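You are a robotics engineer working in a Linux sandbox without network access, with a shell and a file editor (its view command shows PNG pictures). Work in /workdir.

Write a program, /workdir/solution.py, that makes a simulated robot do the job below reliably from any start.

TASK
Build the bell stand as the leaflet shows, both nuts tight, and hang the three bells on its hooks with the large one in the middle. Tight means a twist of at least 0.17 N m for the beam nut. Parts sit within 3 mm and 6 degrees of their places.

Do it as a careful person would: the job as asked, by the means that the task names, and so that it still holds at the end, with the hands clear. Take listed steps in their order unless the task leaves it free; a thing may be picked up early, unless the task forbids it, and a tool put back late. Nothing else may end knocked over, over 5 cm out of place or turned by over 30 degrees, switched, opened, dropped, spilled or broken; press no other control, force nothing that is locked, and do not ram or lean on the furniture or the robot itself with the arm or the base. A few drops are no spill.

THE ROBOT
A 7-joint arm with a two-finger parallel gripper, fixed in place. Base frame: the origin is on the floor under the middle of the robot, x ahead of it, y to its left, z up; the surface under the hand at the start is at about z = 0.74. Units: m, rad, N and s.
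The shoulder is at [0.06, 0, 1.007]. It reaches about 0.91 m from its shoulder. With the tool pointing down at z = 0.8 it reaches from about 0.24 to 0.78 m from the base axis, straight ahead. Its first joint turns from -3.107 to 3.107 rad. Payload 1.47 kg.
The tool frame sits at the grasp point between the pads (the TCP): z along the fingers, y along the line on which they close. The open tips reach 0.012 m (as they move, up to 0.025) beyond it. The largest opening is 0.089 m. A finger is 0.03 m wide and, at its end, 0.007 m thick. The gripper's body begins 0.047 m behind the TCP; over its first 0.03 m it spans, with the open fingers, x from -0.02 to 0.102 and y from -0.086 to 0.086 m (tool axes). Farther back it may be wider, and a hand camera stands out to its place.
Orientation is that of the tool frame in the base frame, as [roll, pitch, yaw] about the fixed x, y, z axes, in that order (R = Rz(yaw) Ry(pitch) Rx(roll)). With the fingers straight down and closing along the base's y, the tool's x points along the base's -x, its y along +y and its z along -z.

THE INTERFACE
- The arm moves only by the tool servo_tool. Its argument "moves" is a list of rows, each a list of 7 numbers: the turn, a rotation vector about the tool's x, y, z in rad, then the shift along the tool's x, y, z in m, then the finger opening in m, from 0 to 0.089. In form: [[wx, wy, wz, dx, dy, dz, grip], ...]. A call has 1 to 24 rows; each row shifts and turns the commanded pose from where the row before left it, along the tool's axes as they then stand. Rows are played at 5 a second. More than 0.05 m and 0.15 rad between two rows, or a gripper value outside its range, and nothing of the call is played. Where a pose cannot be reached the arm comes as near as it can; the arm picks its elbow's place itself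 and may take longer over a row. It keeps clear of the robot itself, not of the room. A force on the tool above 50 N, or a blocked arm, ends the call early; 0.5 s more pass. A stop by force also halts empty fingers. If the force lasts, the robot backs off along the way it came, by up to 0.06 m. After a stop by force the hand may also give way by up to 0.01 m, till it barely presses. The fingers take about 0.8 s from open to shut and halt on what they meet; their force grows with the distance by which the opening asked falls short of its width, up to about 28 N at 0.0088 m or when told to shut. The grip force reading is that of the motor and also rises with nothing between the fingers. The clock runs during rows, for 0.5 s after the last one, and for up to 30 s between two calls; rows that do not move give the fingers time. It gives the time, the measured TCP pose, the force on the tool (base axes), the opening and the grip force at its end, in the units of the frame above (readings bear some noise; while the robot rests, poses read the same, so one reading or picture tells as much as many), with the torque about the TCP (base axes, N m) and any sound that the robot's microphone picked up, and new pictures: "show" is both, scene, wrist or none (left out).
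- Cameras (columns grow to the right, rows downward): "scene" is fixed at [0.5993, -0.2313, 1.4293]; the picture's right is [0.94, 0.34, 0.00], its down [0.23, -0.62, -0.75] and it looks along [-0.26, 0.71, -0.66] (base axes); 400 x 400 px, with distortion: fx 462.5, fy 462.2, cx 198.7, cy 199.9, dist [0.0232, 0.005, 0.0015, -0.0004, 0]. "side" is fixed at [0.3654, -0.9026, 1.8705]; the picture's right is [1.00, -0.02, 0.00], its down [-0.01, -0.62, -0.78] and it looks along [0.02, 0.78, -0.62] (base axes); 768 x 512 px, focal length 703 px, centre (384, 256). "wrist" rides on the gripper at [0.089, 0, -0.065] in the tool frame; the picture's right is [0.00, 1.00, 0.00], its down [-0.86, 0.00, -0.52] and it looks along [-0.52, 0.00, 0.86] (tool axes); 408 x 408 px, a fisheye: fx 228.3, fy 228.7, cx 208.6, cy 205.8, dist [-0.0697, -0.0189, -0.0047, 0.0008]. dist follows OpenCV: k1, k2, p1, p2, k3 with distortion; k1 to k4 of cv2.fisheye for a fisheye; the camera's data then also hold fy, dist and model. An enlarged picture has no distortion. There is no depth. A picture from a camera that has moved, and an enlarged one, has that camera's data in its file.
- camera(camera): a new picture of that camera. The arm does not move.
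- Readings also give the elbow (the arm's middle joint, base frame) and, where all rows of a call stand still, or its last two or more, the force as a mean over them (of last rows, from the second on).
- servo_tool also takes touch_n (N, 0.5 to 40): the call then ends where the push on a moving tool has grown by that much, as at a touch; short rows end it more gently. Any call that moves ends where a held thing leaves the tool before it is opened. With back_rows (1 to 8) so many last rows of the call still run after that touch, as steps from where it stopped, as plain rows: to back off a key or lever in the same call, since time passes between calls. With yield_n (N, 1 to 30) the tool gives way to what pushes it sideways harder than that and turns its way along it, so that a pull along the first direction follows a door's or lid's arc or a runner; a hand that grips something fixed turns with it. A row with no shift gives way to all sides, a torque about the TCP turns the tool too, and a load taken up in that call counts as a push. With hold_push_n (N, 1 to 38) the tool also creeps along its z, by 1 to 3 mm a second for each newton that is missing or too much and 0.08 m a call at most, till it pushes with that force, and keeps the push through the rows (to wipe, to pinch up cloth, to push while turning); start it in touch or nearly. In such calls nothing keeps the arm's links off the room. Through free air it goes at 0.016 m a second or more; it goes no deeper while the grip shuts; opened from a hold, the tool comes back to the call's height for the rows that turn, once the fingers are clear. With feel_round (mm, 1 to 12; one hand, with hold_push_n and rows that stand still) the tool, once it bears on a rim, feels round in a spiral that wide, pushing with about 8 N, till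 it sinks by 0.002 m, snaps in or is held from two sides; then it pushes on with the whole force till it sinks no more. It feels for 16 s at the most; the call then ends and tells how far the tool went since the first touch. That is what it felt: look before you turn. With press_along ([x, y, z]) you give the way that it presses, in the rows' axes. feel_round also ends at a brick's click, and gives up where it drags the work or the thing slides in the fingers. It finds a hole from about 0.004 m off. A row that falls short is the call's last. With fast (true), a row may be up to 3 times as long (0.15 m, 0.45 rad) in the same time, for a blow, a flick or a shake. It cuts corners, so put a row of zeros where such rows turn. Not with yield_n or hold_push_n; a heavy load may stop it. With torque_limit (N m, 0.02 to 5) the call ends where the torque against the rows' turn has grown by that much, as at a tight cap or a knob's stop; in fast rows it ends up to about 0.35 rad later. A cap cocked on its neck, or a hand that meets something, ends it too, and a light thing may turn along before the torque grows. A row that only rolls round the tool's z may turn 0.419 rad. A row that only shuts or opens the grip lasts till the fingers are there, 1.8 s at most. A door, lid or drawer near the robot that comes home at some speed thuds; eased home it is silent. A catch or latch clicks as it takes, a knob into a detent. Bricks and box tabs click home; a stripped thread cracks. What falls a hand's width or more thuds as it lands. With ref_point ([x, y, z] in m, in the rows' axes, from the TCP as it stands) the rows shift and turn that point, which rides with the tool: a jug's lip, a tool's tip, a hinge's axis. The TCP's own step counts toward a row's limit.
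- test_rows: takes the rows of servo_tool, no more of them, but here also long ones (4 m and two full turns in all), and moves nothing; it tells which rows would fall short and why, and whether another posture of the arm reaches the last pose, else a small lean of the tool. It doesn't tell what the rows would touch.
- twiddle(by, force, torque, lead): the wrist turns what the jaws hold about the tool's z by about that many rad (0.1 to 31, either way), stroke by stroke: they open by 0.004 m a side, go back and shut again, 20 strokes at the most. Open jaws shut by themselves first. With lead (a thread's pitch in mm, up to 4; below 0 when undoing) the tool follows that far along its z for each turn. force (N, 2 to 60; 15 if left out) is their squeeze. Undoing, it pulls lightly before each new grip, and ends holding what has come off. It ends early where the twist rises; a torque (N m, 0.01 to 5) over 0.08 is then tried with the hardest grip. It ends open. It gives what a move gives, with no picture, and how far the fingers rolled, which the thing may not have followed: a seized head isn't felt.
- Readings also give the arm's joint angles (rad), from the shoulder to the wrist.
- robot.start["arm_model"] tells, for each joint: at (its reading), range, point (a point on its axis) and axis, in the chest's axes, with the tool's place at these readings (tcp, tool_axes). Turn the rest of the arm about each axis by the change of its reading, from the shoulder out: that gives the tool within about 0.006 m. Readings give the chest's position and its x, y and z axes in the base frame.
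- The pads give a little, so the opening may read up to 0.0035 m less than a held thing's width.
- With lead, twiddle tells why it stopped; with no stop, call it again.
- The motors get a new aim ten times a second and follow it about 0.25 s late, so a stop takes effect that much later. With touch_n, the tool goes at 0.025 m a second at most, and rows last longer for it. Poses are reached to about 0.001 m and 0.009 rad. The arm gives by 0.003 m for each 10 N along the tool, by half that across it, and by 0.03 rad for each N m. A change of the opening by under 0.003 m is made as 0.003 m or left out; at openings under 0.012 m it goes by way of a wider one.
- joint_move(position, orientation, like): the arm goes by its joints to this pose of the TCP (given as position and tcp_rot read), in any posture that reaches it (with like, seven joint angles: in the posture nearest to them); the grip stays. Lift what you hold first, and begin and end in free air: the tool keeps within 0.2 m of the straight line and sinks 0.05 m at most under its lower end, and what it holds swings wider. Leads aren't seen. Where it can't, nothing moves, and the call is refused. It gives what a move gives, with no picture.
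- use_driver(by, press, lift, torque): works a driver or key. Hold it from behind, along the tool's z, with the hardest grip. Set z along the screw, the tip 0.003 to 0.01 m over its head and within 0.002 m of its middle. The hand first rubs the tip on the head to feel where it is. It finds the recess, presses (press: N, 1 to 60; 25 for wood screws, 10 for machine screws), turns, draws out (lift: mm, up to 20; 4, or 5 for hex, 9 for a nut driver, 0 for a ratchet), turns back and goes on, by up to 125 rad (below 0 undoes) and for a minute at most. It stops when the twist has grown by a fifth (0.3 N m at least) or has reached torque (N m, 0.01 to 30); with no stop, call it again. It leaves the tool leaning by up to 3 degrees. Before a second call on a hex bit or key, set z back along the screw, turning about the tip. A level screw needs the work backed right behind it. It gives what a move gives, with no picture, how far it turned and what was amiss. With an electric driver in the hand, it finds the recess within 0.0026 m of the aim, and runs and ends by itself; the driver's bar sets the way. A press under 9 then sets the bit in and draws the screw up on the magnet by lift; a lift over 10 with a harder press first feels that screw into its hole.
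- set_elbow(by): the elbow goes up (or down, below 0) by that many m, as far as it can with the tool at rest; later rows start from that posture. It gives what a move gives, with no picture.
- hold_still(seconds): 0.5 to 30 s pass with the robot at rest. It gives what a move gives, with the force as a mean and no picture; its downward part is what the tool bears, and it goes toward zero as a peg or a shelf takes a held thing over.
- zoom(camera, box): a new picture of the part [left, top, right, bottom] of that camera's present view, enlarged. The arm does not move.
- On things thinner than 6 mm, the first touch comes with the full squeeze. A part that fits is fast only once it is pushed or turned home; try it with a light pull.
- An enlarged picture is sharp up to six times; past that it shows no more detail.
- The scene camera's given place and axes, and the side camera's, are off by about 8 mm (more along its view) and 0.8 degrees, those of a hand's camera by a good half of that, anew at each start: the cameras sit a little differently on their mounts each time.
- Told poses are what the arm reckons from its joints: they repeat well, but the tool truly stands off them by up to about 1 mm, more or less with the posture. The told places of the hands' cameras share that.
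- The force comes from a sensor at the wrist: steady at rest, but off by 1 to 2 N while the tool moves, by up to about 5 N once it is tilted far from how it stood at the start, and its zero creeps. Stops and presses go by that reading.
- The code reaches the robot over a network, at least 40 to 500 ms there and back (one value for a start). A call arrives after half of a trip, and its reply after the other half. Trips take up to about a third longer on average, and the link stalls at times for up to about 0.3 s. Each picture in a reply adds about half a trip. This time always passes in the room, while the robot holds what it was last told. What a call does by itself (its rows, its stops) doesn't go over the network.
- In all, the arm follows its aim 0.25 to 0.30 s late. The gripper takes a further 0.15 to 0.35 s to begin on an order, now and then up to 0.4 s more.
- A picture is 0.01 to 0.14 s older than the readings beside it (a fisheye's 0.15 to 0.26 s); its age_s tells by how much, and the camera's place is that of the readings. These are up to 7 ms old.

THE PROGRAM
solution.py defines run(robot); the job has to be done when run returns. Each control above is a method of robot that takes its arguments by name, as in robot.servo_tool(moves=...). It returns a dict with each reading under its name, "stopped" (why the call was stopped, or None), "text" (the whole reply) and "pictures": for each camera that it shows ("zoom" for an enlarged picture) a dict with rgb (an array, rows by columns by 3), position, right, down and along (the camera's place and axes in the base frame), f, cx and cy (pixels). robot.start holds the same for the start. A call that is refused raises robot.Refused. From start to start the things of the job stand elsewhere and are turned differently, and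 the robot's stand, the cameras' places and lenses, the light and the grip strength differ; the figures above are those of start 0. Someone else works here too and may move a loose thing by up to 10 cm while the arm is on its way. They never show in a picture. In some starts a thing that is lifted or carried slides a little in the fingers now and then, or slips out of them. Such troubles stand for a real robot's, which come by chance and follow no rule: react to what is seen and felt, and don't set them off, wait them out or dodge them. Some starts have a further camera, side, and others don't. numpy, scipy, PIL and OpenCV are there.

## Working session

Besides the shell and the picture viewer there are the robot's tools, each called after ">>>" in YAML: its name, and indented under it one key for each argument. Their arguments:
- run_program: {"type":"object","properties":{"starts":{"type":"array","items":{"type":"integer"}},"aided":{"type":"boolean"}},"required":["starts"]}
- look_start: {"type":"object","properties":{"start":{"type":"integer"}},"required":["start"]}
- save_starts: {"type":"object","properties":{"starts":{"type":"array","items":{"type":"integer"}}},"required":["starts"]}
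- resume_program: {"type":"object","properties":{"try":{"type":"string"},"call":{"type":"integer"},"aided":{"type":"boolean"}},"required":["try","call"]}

Start 0 reads:
clock: 0.0
position: [0.2663, 0.4026, 0.9864]
tcp_rot: [3.142, 0.0, 3.142]
contact_force: [0.0, 0.0, 0.0]
torque: [0.0, 0.0, 0.0]
gripper_width: 0.0888
grasp_force: 0.0
joint angles: [1.098, -0.068, 0.0, 2.061, 0.0, 1.148, -2.044]
elbow: [0.0748, 0.0291, 1.3029]
chest position: [0.0001, -0.0, 1.0071]
chest axes: [[1.0, 0.0, 0.0], [0.0, 1.0, 0.0], [0.0, 0.0, 1.0]]
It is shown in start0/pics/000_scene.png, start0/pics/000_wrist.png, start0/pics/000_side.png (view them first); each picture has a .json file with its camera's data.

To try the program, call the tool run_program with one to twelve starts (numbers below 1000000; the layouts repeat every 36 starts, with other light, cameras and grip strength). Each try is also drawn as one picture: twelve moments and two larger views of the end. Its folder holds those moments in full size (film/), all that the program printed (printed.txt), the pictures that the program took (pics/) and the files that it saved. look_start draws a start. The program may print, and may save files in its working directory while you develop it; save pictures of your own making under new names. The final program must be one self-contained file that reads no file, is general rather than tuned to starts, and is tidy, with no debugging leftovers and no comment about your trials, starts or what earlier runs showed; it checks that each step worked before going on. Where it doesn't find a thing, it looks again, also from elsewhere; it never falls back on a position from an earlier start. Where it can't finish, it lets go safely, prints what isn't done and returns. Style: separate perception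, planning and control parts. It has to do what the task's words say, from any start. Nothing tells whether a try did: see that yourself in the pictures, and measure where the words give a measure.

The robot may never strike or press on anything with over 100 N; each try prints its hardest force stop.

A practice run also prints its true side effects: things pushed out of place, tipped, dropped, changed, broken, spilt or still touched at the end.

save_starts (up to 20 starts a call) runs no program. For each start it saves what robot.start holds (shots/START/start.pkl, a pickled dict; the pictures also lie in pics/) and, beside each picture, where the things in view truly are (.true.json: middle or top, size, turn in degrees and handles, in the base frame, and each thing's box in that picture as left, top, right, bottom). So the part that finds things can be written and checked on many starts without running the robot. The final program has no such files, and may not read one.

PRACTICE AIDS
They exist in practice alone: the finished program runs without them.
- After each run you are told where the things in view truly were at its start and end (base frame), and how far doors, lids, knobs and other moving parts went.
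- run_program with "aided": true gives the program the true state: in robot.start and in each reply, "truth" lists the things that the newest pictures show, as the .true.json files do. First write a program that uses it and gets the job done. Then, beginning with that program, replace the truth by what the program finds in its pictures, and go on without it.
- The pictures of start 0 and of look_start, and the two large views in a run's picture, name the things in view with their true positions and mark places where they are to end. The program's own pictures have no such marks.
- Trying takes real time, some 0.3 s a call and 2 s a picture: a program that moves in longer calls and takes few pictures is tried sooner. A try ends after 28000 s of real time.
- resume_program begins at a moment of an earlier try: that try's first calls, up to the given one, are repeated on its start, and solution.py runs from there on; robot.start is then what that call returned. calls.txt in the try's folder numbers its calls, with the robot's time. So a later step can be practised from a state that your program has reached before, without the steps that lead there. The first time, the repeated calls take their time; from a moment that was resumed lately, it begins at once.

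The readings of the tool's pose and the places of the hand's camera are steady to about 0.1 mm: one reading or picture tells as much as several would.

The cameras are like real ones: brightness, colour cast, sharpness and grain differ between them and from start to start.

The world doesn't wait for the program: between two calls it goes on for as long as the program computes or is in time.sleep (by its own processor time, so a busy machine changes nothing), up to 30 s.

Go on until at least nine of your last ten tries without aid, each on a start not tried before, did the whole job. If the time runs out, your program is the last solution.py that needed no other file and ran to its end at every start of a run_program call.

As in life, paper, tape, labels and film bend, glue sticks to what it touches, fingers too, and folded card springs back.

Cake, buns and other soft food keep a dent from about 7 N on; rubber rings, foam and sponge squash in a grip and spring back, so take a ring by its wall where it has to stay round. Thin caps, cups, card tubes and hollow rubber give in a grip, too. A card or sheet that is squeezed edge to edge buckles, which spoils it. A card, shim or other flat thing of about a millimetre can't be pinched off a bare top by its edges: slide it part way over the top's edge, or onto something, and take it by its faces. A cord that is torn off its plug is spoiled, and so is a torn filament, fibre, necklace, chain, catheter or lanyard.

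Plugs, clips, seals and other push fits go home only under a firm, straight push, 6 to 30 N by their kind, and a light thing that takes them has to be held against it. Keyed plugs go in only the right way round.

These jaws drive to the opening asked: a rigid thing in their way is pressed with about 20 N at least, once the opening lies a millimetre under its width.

```bash
cd /workdir; ls -laR . | head -50; for f in start0/pics/*.json; do echo $f; cat $f; echo; done; nproc; free -g; python3 -c "import cv2, scipy, numpy, sys; print(cv2.__version__, scipy.__version__, numpy.__version__, sys.version)"
```

```text
.:
total 16
drwxr-xr-x  4 agent agent 4096 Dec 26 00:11 .
drwxr-xr-x 22 root  root  4096 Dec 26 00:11 ..
drwxr-xr-x  2 agent agent 4096 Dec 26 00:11 pics
drwxr-xr-x  3 agent agent 4096 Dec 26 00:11 start0

./pics:
total 8
drwxr-xr-x 2 agent agent 4096 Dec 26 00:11 .
drwxr-xr-x 4 agent agent 4096 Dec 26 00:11 ..

./start0:
total 12
drwxr-xr-x 3 agent agent 4096 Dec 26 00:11 .
drwxr-xr-x 4 agent agent 4096 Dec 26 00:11 ..
drwxr-xr-x 2 agent agent 4096 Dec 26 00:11 pics

./start0/pics:
total 1040
drwxr-xr-x 2 agent agent   4096 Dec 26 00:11 .
drwxr-xr-x 3 agent agent   4096 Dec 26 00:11 ..
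-rw-r--r-- 1 agent agent    275 Jan  1  1970 000_scene.json
-rw-r--r-- 1 agent agent 243151 Jan  1  1970 000_scene.png
-rw-r--r-- 1 agent agent    196 Jan  1  1970 000_side.json
-rw-r--r-- 1 agent agent 547749 Jan  1  1970 000_side.png
-rw-r--r-- 1 agent agent    270 Jan  1  1970 000_wrist.json
-rw-r--r-- 1 agent agent 247836 Jan  1  1970 000_wrist.png
start0/pics/000_scene.json
{"position": [0.5993, -0.2313, 1.4293], "right": [0.9395, 0.3425, 0.0], "down": [0.2252, -0.6177, -0.7534], "along": [-0.2581, 0.7079, -0.6575], "f": 462.5, "cx": 198.7, "cy": 199.9, "fy": 462.2, "dist": [0.0232, 0.005, 0.0015, -0.0004, 0], "model": "radial", "age_s": 0.115}
start0/pics/000_side.json
{"position": [0.3654, -0.9026, 1.8705], "right": [0.9998, -0.02, 0.0], "down": [-0.0125, -0.6217, -0.7832], "along": [0.0157, 0.783, -0.6218], "f": 703.4, "cx": 384.0, "cy": 256.0, "age_s": 0.118}
start0/pics/000_wrist.json
{"position": [0.1778, 0.4031, 1.0506], "right": [0.0, 1.0, 0.0003], "down": [0.8557, -0.0002, 0.5174], "along": [0.5174, 0.0002, -0.8557], "f": 228.3, "cx": 208.6, "cy": 205.8, "fy": 228.7, "dist": [-0.0697, -0.0189, -0.0047, 0.0008], "model": "fisheye", "age_s": 0.166}
2
               total        used        free      shared  buff/cache   available
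Mem:               3           0           3           0           0           3
Swap:              0           0           0
4.12.0 1.16.1 2.3.5 3.13.15 (main, Aug  5 2026, 12:25:43) [GCC 15.3.0]
```

View /workdir/start0/pics/000_scene.png

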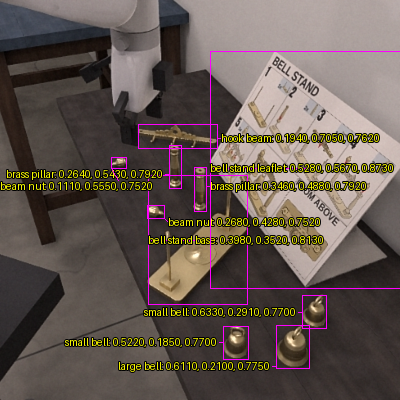

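View /workdir/start0/pics/000_wrist.png

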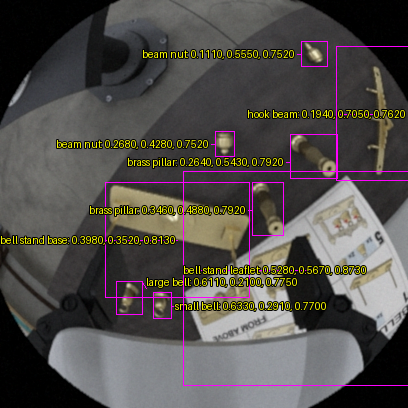

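View /workdir/start0/pics/000_side.png

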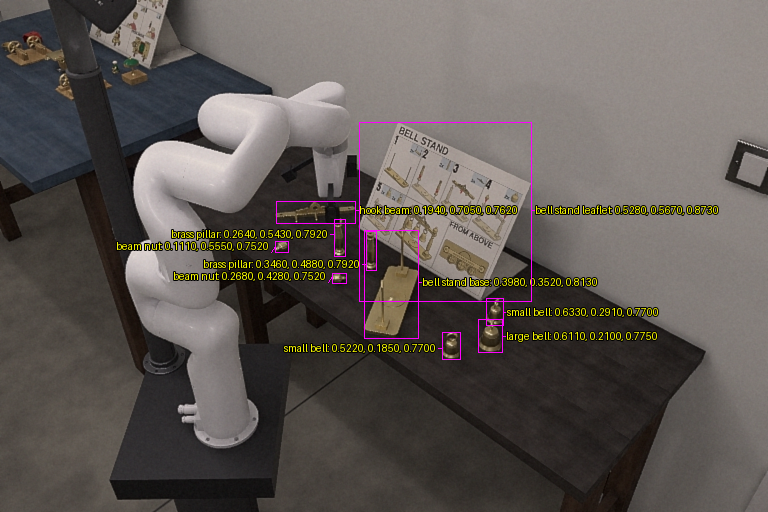

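```bash
cd /workdir; cat > solution.py <<'EOF'
import numpy as np, pickle
def run(robot):
    s = robot.start
    print({k:(v if k not in('pictures',) else list(v)) for k,v in s.items()})
    for cam, box in [('scene',[200,40,400,290]),('scene',[220,50,320,150]),('scene',[290,80,390,180]),('scene',[205,110,305,210]),('scene',[260,160,370,270]),
                     ('scene',[130,100,230,200]),('scene',[140,190,260,310]),('scene',[215,280,335,400]),('scene',[100,140,170,230])]:
        r = robot.zoom(camera=cam, box=box)
        print(r['text'])
        print({k:(v.shape if k=='rgb' else v) for k,v in r['pictures']['zoom'].items()})
EOF
```

```text
(no output)
```

>>> run_program:
  starts: [0]
  aided: true

```text
start 0: the program ran to its end; ended at 5 s after 9 calls; force stops 0; side effects: none; picture: runs/001_start0/film.png
truly, at the start (base frame, m): bell stand base middle [0.398, 0.352, 0.813], turned -105.0 degrees; hook beam middle [0.194, 0.705, 0.762], turned 8.0 degrees; brass pillar middle [0.264, 0.543, 0.792], turned 26.0 degrees; brass pillar middle [0.346, 0.488, 0.792], turned 158.0 degrees; small bell middle [0.522, 0.185, 0.77], turned 5.0 degrees; large bell middle [0.611, 0.21, 0.775], turned 66.0 degrees; small bell middle [0.633, 0.291, 0.77], turned -118.0 degrees; beam nut middle [0.268, 0.428, 0.752], turned 4.0 degrees; beam nut middle [0.111, 0.555, 0.752], turned -142.0 degrees; bell stand leaflet middle [0.528, 0.567, 0.873], turned -46.0 degrees
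truly, at the end (base frame, m): bell stand base middle [0.398, 0.352, 0.813], turned -105.0 degrees; hook beam middle [0.194, 0.705, 0.762], turned 8.0 degrees; brass pillar middle [0.264, 0.543, 0.792], turned 26.0 degrees; brass pillar middle [0.346, 0.488, 0.792], turned 158.0 degrees; small bell middle [0.522, 0.185, 0.77], turned 5.0 degrees; large bell middle [0.611, 0.21, 0.775], turned 66.0 degrees; small bell middle [0.633, 0.291, 0.77], turned -118.0 degrees; beam nut middle [0.268, 0.428, 0.752], turned 4.0 degrees; beam nut middle [0.111, 0.555, 0.752], turned -142.0 degrees; bell stand leaflet middle [0.528, 0.567, 0.873], turned -46.0 degrees
 'f': 740.5, 'cx': 76.0, 'cy': 255.8, 'age_s': 0.115, 'rgb': (400, 400, 3)}
4.00 times; it has an f, cx and cy of its own
{'position': array([ 0.5993, -0.2313,  1.4293]), 'right': array([0.9395, 0.3425, 0.    ]), 'down': array([ 0.2252, -0.6177, -0.7534]), 'along': array([-0.2581,  0.7079, -0.6575]), 'f': 1851.0, 'cx': -85.2, 'cy': 599.7, 'age_s': 0.118, 'rgb': (400, 400, 3)}
4.00 times; it has an f, cx and cy of its own
{'position': array([ 0.5993, -0.2313,  1.4293]), 'right': array([0.9395, 0.3425, 0.    ]), 'down': array([ 0.2252, -0.6177, -0.7534]), 'along': array([-0.2581,  0.7079, -0.6575]), 'f': 1851.0, 'cx': -364.2, 'cy': 479.6, 'age_s': 0.1, 'rgb': (400, 400, 3)}
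4.00 times; it has an f, cx and cy of its own
{'position': array([ 0.5993, -0.2313,  1.4293]), 'right': array([0.9395, 0.3425, 0.    ]), 'down': array([ 0.2252, -0.6177, -0.7534]), 'along': array([-0.2581,  0.7079, -0.6575]), 'f': 1848.0, 'cx': -24.9, 'cy': 359.5, 'age_s': 0.126, 'rgb': (400, 400, 3)}
3.64 times; it has an f, cx and cy of its own
{'position': array([ 0.5993, -0.2313,  1.4293]), 'right': array([0.9395, 0.3425, 0.    ]), 'down': array([ 0.2252, -0.6177, -0.7534]), 'along': array([-0.2581,  0.7079, -0.6575]), 'f': 1683.3, 'cx': -222.4, 'cy': 145.1, 'age_s': 0.126, 'rgb': (400, 400, 3)}
4.00 times; it has an f, cx and cy of its own
{'position': array([ 0.5993, -0.2313,  1.4293]), 'right': array([0.9395, 0.3425, 0.    ]), 'down': array([ 0.2252, -0.6177, -0.7534]), 'along': array([-0.2581,  0.7079, -0.6575]), 'f': 1849.5, 'cx': 274.6, 'cy': 399.6, 'age_s': 0.118, 'rgb': (400, 400, 3)}
3.34 times; it has an f, cx and cy of its own
{'position': array([ 0.5993, -0.2313,  1.4293]), 'right': array([0.9395, 0.3425, 0.    ]), 'down': array([ 0.2252, -0.6177, -0.7534]), 'along': array([-0.2581,  0.7079, -0.6575]), 'f': 1542.5, 'cx': 195.5, 'cy': 33.2, 'age_s': 0.101, 'rgb': (400, 400, 3)}
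3.34 times; it has an f, cx and cy of its own
{'position': array([ 0.5993, -0.2313,  1.4293]), 'right': array([0.9395, 0.3425, 0.    ]), 'down': array([ 0.2252, -0.6177, -0.7534]), 'along': array([-0.2581,  0.7079, -0.6575]), 'f': 1545.6, 'cx': -54.4, 'cy': -266.0, 'age_s': 0.104, 'rgb': (400, 400, 3)}
4.44 times; it has an f, cx and cy of its own
{'position': array([ 0.5993, -0.2313,  1.4293]), 'right': array([0.9395, 0.3425, 0.    ]), 'down': array([ 0.2252, -0.6177, -0.7534]), 'along': array([-0.2581,  0.7079, -0.6575]), 'f': 2053.9, 'cx': 482.5, 'cy': 266.2, 'age_s': 0.113, 'rgb': (400, 400, 3)}
```

>>> save_starts:
  starts: [0,1,2,3,4,5,6,7,8,9,10,11,12,13,14,15,16,17,18,19]

```text
shots/0: start.pkl, pics/000_scene.true.json, pics/000_wrist.true.json, pics/000_side.true.json
shots/1: start.pkl, pics/000_scene.true.json, pics/000_wrist.true.json, pics/000_side.true.json
shots/2: start.pkl, pics/000_scene.true.json, pics/000_wrist.true.json, pics/000_side.true.json
shots/3: start.pkl, pics/000_scene.true.json, pics/000_wrist.true.json, pics/000_side.true.json
shots/4: start.pkl, pics/000_scene.true.json, pics/000_wrist.true.json, pics/000_side.true.json
shots/5: start.pkl, pics/000_scene.true.json, pics/000_wrist.true.json, pics/000_side.true.json
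shots/6: start.pkl, pics/000_scene.true.json, pics/000_wrist.true.json, pics/000_side.true.json
shots/7: start.pkl, pics/000_scene.true.json, pics/000_wrist.true.json, pics/000_side.true.json
shots/8: start.pkl, pics/000_scene.true.json, pics/000_wrist.true.json, pics/000_side.true.json
shots/9: start.pkl, pics/000_scene.true.json, pics/000_wrist.true.json, pics/000_side.true.json
shots/10: start.pkl, pics/000_scene.true.json, pics/000_wrist.true.json, pics/000_side.true.json
shots/11: start.pkl, pics/000_scene.true.json, pics/000_wrist.true.json, pics/000_side.true.json
shots/12: start.pkl, pics/000_scene.true.json, pics/000_wrist.true.json, pics/000_side.true.json
shots/13: start.pkl, pics/000_scene.true.json, pics/000_wrist.true.json, pics/000_side.true.json
shots/14: start.pkl, pics/000_scene.true.json, pics/000_wrist.true.json, pics/000_side.true.json
shots/15: start.pkl, pics/000_scene.true.json, pics/000_wrist.true.json, pics/000_side.true.json
shots/16: start.pkl, pics/000_scene.true.json, pics/000_wrist.true.json, pics/000_side.true.json
shots/17: start.pkl, pics/000_scene.true.json, pics/000_wrist.true.json, pics/000_side.true.json
shots/18: start.pkl, pics/000_scene.true.json, pics/000_wrist.true.json, pics/000_side.true.json
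shots/19: start.pkl, pics/000_scene.true.json, pics/000_wrist.true.json, pics/000_side.true.json
```

```bash
cd /workdir; ls -R runs/001_start0 | head -60; head -c 7000 runs/001_start0/printed.txt; echo; cat shots/0/pics/000_scene.true.json
```

```text
runs/001_start0:
calls.txt
film
film.png
pics
printed.txt
solution.py

runs/001_start0/film:
00_0s.png
01_0s.png
02_0s.png
03_0s.png
04_0s.png
05_0s.png
06_5s.png
07_5s.png
08_5s.png
09_5s.png
10_5s.png
11_5s.png

runs/001_start0/pics:
000_scene.json
000_scene.png
000_side.json
000_side.png
000_wrist.json
000_wrist.png
001_zoom.json
001_zoom.png
002_zoom.json
002_zoom.png
003_zoom.json
003_zoom.png
004_zoom.json
004_zoom.png
005_zoom.json
005_zoom.png
006_zoom.json
006_zoom.png
007_zoom.json
007_zoom.png
008_zoom.json
008_zoom.png
009_zoom.json
009_zoom.png
{'stopped': None, 'text': 'clock: 0.0\nposition: [0.2663, 0.4026, 0.9864]\ntcp_rot: [3.142, 0.0, 3.142]\ncontact_force: [0.0, 0.0, 0.0]\ntorque: [0.0, 0.0, 0.0]\ngripper_width: 0.0888\ngrasp_force: 0.0\njoint angles: [1.098, -0.068, 0.0, 2.061, 0.0, 1.148, -2.044]\nelbow: [0.0748, 0.0291, 1.3029]\nchest position: [0.0001, -0.0, 1.0071]\nchest axes: [[1.0, 0.0, 0.0], [0.0, 1.0, 0.0], [0.0, 0.0, 1.0]]', 'clock': 0.0, 'position': [0.2663, 0.4026, 0.9864], 'tcp_rot': [3.142, 0.0, 3.142], 'contact_force': [0.0, 0.0, 0.0], 'torque': [0.0, 0.0, 0.0], 'gripper_width': 0.0888, 'grasp_force': 0.0, 'joint angles': [1.098, -0.068, 0.0, 2.061, 0.0, 1.148, -2.044], 'elbow': [0.0748, 0.0291, 1.3029], 'chest position': [0.0001, -0.0, 1.0071], 'chest axes': [[1.0, 0.0, 0.0], [0.0, 1.0, 0.0], [0.0, 0.0, 1.0]], 'truth': [{'name': 'bell stand base', 'centre': [0.398, 0.352, 0.813], 'size': [0.236, 0.078, 0.146], 'yaw': -105.0, 'tilt': 0, 'foot_top_z': [0.74, 0.886]}, {'name': 'hook beam',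 'centre': [0.194, 0.705, 0.762], 'size': [0.22, 0.051, 0.044], 'yaw': 8.0, 'tilt': 0, 'foot_top_z': [0.74, 0.784]}, {'name': 'brass pillar', 'centre': [0.264, 0.543, 0.792], 'size': [0.027, 0.027, 0.104], 'yaw': 26.0, 'tilt': 0, 'foot_top_z': [0.74, 0.844]}, {'name': 'brass pillar', 'centre': [0.346, 0.488, 0.792], 'size': [0.027, 0.027, 0.104], 'yaw': 158.0, 'tilt': 0, 'foot_top_z': [0.74, 0.844]}, {'name': 'small bell', 'centre': [0.522, 0.185, 0.77], 'size': [0.039, 0.039, 0.06], 'yaw': 5.0, 'tilt': 0, 'foot_top_z': [0.74, 0.8]}, {'name': 'large bell', 'centre': [0.611, 0.21, 0.775], 'size': [0.051, 0.051, 0.071], 'yaw': 66.0, 'tilt': 0, 'foot_top_z': [0.74, 0.811]}, {'name': 'small bell', 'centre': [0.633, 0.291, 0.77], 'size': [0.039, 0.039, 0.06], 'yaw': -118.0, 'tilt': 0, 'foot_top_z': [0.74, 0.8]}, {'name': 'beam nut', 'centre': [0.268, 0.428, 0.752], 'size': [0.025, 0.025, 0.033], 'yaw': 4.0, 'tilt': 93, 'foot_top_z': [0.739, 0.766]}, {'name': 'beam nut', 'centre': [0.111, 0.555, 0.752], 'size': [0.025, 0.025, 0.033], 'yaw': -142.0, 'tilt': 93, 'foot_top_z': [0.739, 0.766]}, {'name': 'bell stand leaflet', 'centre': [0.528, 0.567, 0.873], 'size': [0.42, 0.193, 0.265], 'yaw': -46.0, 'tilt': 0, 'foot_top_z': [0.74, 1.005]}], 'pictures': ['scene', 'wrist', 'side'], 'arm_model': {'at': [1.09729, -0.06877, 0.00017, 2.06211, 0.0, 1.14843, -2.04378], 'range': [[-3.05433, 3.05433], [-2.02458, 2.05949], [-3.05433, 3.05433], [-0.05236, 3.15905], [-3.05433, 3.05433], [-1.65806, 3.10669], [-3.05433, 3.05433]], 'point': [[0.06, 0.0, 0.0], [0.06, 0.0, 0.0], [0.0508, -0.0179, 0.2923], [0.0747, 0.0287, 0.2959], [0.2316, 0.335, 0.2262], [0.2316, 0.335, 0.2262], [0.2663, 0.4026, 0.1292]], 'axis': [[0.0, 0.0, 1.0], [-0.8899, 0.4561, 0.0], [-0.0314, -0.0612, 0.9976], [-0.89, 0.456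, 0.0], [0.4159, 0.8118, -0.41], [-0.89, 0.456, 0.0], [0.0, -0.0001, -1.0]], 'slides': [False, False, False, False, False, False, False], 'tcp': [0.2663, 0.4026, -0.0206], 'tool_axes': [[-1.0, 0.0004, 0.0], [0.0004, 1.0, -0.0001], [0.0, -0.0001, -1.0]]}}
1.60 times; it has an f, cx and cy of its own
{'position': array([ 0.5993, -0.2313,  1.4293]), 'right': array([0.9395, 0.3425, 0.    ]), 'down': array([ 0.2252, -0.6177, -0.7534]), 'along': array([-0.2581,  0.7079, -0.6575]), 'f': 740.5, 'cx': 76.0, 'cy': 255.8, 'age_s': 0.115, 'rgb': (400, 400, 3)}
4.00 times; it has an f, cx and cy of its own
{'position': array([ 0.5993, -0.2313,  1.4293]), 'right': array([0.9395, 0.3425, 0.    ]), 'down': array([ 0.2252, -0.6177, -0.7534]), 'along': array([-0.2581,  0.7079, -0.6575]), 'f': 1851.0, 'cx': -85.2, 'cy': 599.7, 'age_s': 0.118, 'rgb': (400, 400, 3)}
4.00 times; it has an f, cx and cy of its own
{'position': array([ 0.5993, -0.2313,  1.4293]), 'right': array([0.9395, 0.3425, 0.    ]), 'down': array([ 0.2252, -0.6177, -0.7534]), 'along': array([-0.2581,  0.7079, -0.6575]), 'f': 1851.0, 'cx': -364.2, 'cy': 479.6, 'age_s': 0.1, 'rgb': (400, 400, 3)}
4.00 times; it has an f, cx and cy of its own
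{'position': array([ 0.5993, -0.2313,  1.4293]), 'right': array([0.9395, 0.3425, 0.    ]), 'down': array([ 0.2252, -0.6177, -0.7534]), 'along': array([-0.2581,  0.7079, -0.6575]), 'f': 1848.0, 'cx': -24.9, 'cy': 359.5, 'age_s': 0.126, 'rgb': (400, 400, 3)}
3.64 times; it has an f, cx and cy of its own
{'position': array([ 0.5993, -0.2313,  1.4293]), 'right': array([0.9395, 0.3425, 0.    ]), 'down': array([ 0.2252, -0.6177, -0.7534]), 'along': array([-0.2581,  0.7079, -0.6575]), 'f': 1683.3, 'cx': -222.4, 'cy': 145.1, 'age_s': 0.126, 'rgb': (400, 400, 3)}
4.00 times; it has an f, cx and cy of its own
{'position': array([ 0.5993, -0.2313,  1.4293]), 'right': array([0.9395, 0.3425, 0.    ]), 'down': array([ 0.2252, -0.6177, -0.7534]), 'along': array([-0.2581,  0.7079, -0.6575]), 'f': 1849.5, 'cx': 274.6, 'cy': 399.6, 'age_s': 0.118, 'rgb': (400, 400, 3)}
3.34 times; it has an f, cx and cy of its own
{'position': array([ 0.5993, -0.2313,  1.4293]), 'right': array([0.9395, 0.3425, 0.    ]), 'down': array([ 0.2252, -0.6177, -0.7534]), 'along': array([-0.2581,  0.7079, -0.6575]), 'f': 1542.5, 'cx': 195.5, 'cy': 33.2, 'age_s': 0.101, 'rgb': (400, 400, 3)}
3.34 times; it has an f, cx and cy of its own
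{'position': array([ 0.5993, -0.2313,  1.4293]), 'right': array([0.9395, 0.3425, 0.    ]), 'down': array([ 0.2252, -0.6177, -0.7534]), 'along': array([-0.2581,  0.7079, -0.6575]), 'f': 1545.6, 'cx': -54.4, 'cy': -266.0, 'age_s': 0.104, 'rgb': (400, 400, 3)}
4.44 times; it has an f, cx and cy of its own
{'position': array([ 0.5993, -0.2313,  1.4293]), 'right': array([0.9395, 0.3425, 0.    ]), 'down': array([ 0.2252, -0.6177, -0.7534]), 'along': array([-0.2581,  0.7079, -0.6575]), 'f': 2053.9, 'cx': 482.5, 'cy': 266.2, 'age_s': 0.113, 'rgb': (400, 400, 3)}

{"time_s": 0.0, "things": [{"name": "bell stand base", "centre": [0.398, 0.352, 0.813], "size": [0.236, 0.078, 0.146], "yaw": -105.0, "tilt": 0, "foot_top_z": [0.74, 0.886], "box": [148, 175, 247, 304]}, {"name": "hook beam", "centre": [0.194, 0.705, 0.762], "size": [0.22, 0.051, 0.044], "yaw": 8.0, "tilt": 0, "foot_top_z": [0.74, 0.784], "box": [138, 124, 217, 148]}, {"name": "brass pillar", "centre": [0.264, 0.543, 0.792], "size": [0.027, 0.027, 0.104], "yaw": 26.0, "tilt": 0, "foot_top_z": [0.74, 0.844], "box": [169, 145, 181, 188]}, {"name": "brass pillar", "centre": [0.346, 0.488, 0.792], "size": [0.027, 0.027, 0.104], "yaw": 158.0, "tilt": 0, "foot_top_z": [0.74, 0.844], "box": [194, 167, 206, 211]}, {"name": "small bell", "centre": [0.522, 0.185, 0.77], "size": [0.039, 0.039, 0.06], "yaw": 5.0, "tilt": 0, "foot_top_z": [0.74, 0.8], "box": [223, 326, 248, 359]}, {"name": "large bell", "centre": [0.611, 0.21, 0.775], "size": [0.051, 0.051, 0.071], "yaw": 66.0, "tilt": 0, "foot_top_z": [0.74, 0.811], "box": [276, 325, 309, 368]}, {"name": "small bell", "centre": [0.633, 0.291, 0.77], "size": [0.039, 0.039, 0.06], "yaw": -118.0, "tilt": 0, "foot_top_z": [0.74, 0.8], "box": [302, 295, 326, 328]}, {"name": "beam nut",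 "centre": [0.268, 0.428, 0.752], "size": [0.025, 0.025, 0.033], "yaw": 4.0, "tilt": 93, "foot_top_z": [0.739, 0.766], "box": [147, 205, 164, 218]}, {"name": "beam nut", "centre": [0.111, 0.555, 0.752], "size": [0.025, 0.025, 0.033], "yaw": -142.0, "tilt": 93, "foot_top_z": [0.739, 0.766], "box": [111, 157, 126, 168]}, {"name": "bell stand leaflet", "centre": [0.528, 0.567, 0.873], "size": [0.42, 0.193, 0.265], "yaw": -46.0, "tilt": 0, "foot_top_z": [0.74, 1.005], "box": [210, 51, 402, 288]}]}
```

```bash
cd /workdir; mkdir -p tools tmp; cat > tools/mont.py <<'EOF'
import sys, cv2, numpy as np
# usage: mont.py out cols scale files...
out, cols, sc = sys.argv[1], int(sys.argv[2]), float(sys.argv[3])
ims=[cv2.imread(f) for f in sys.argv[4:]]
ims=[cv2.resize(i,None,fx=sc,fy=sc,interpolation=cv2.INTER_CUBIC if sc>1 else cv2.INTER_AREA) for i in ims]
for i,f in zip(ims,sys.argv[4:]):
    cv2.putText(i,'/'.join(f.split('/')[-3:]).replace('pics/','').replace('.png',''),(3,12),0,0.4,(0,255,255),1)
h=max(i.shape[0] for i in ims); w=max(i.shape[1] for i in ims)
rows=(len(ims)+cols-1)//cols
M=np.zeros((rows*h,cols*w,3),np.uint8)
for k,i in enumerate(ims):
    M[k//cols*h:k//cols*h+i.shape[0],k%cols*w:k%cols*w+i.shape[1]]=i
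cv2.imwrite(out,M)
EOF
P=runs/001_start0/pics; python3 tools/mont.py tmp/a.png 2 1.8 $P/00[2345]_zoom.png; python3 tools/mont.py tmp/b.png 2 1.8 $P/00[6789]_zoom.png
```

```text
(no output)
```

View /workdir/tmp/a.png

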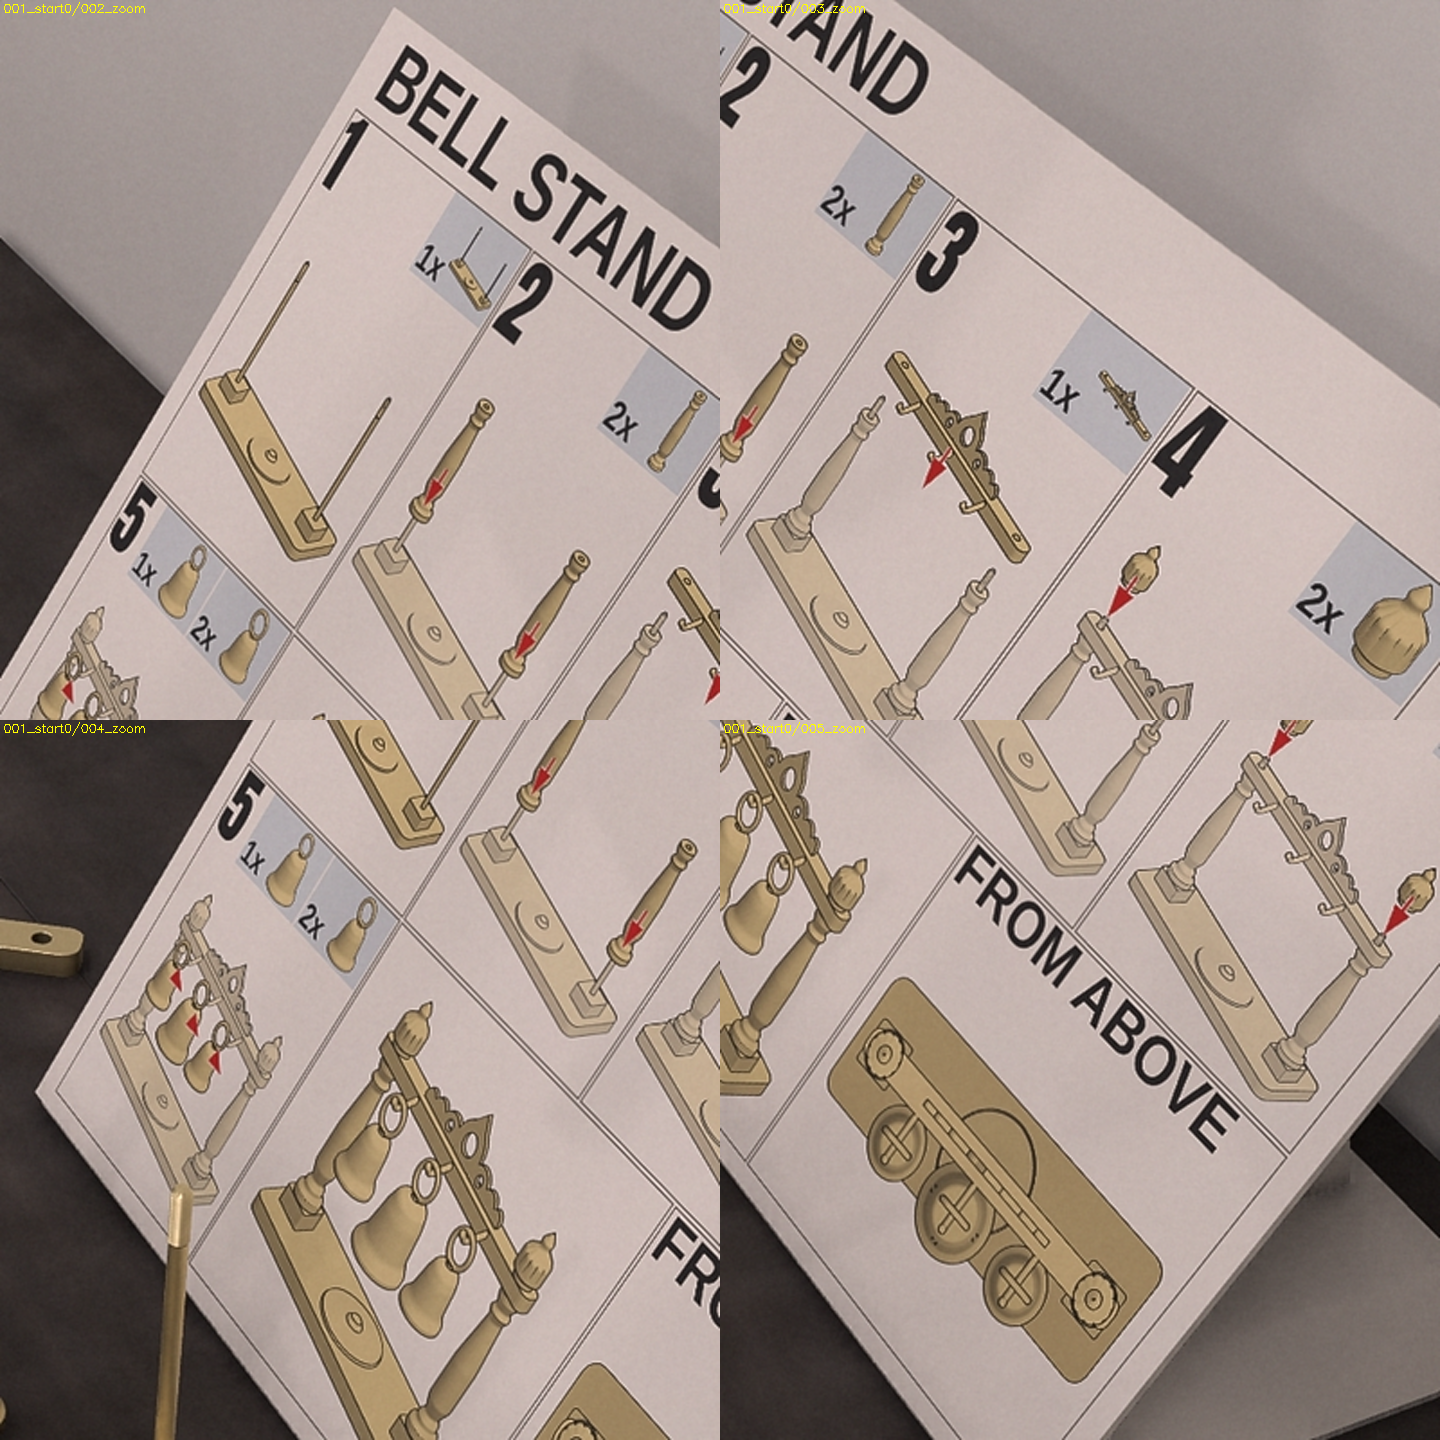

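View /workdir/tmp/b.png

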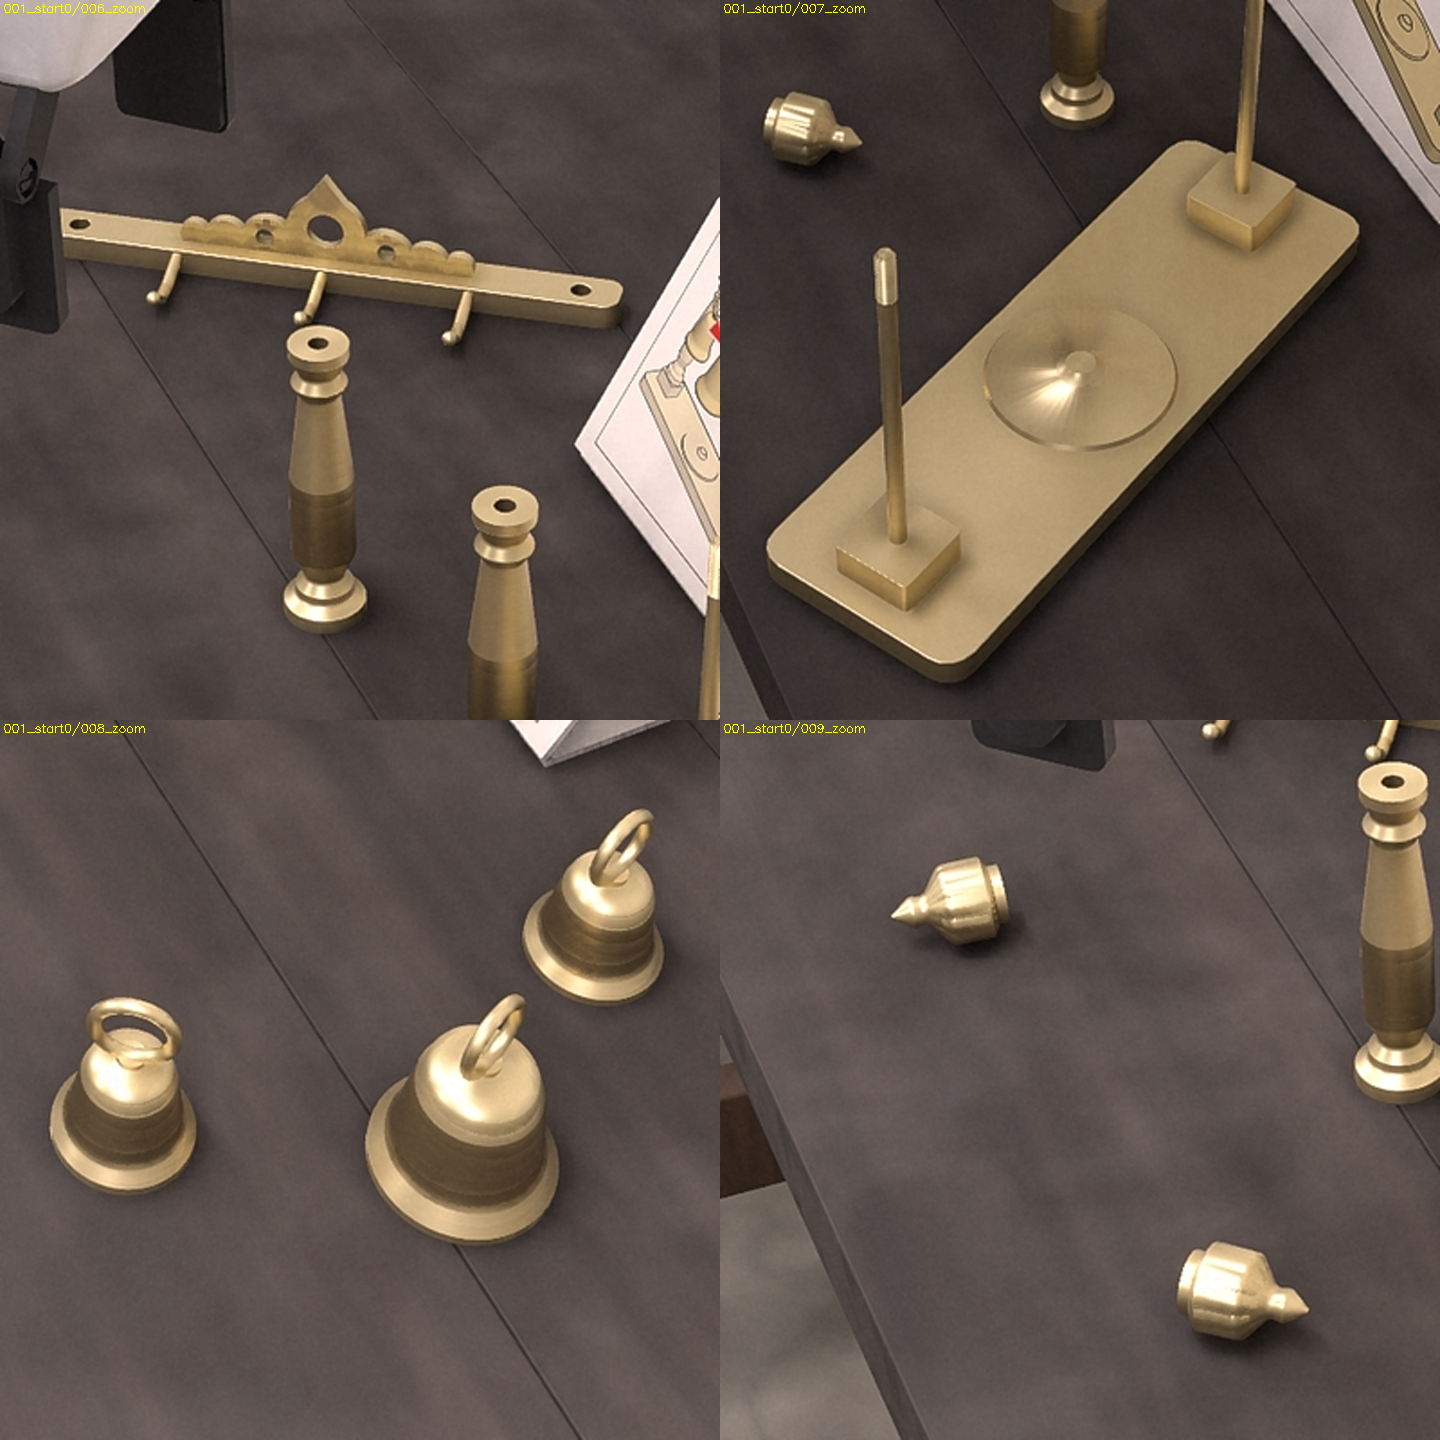

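>>> save_starts:
  starts: [20,21,22,23,24,25]

```text
shots/20: start.pkl, pics/000_scene.true.json, pics/000_wrist.true.json, pics/000_side.true.json
shots/21: start.pkl, pics/000_scene.true.json, pics/000_wrist.true.json, pics/000_side.true.json
shots/22: start.pkl, pics/000_scene.true.json, pics/000_wrist.true.json, pics/000_side.true.json
shots/23: start.pkl, pics/000_scene.true.json, pics/000_wrist.true.json, pics/000_side.true.json
shots/24: start.pkl, pics/000_scene.true.json, pics/000_wrist.true.json, pics/000_side.true.json
shots/25: start.pkl, pics/000_scene.true.json, pics/000_wrist.true.json, pics/000_side.true.json
```

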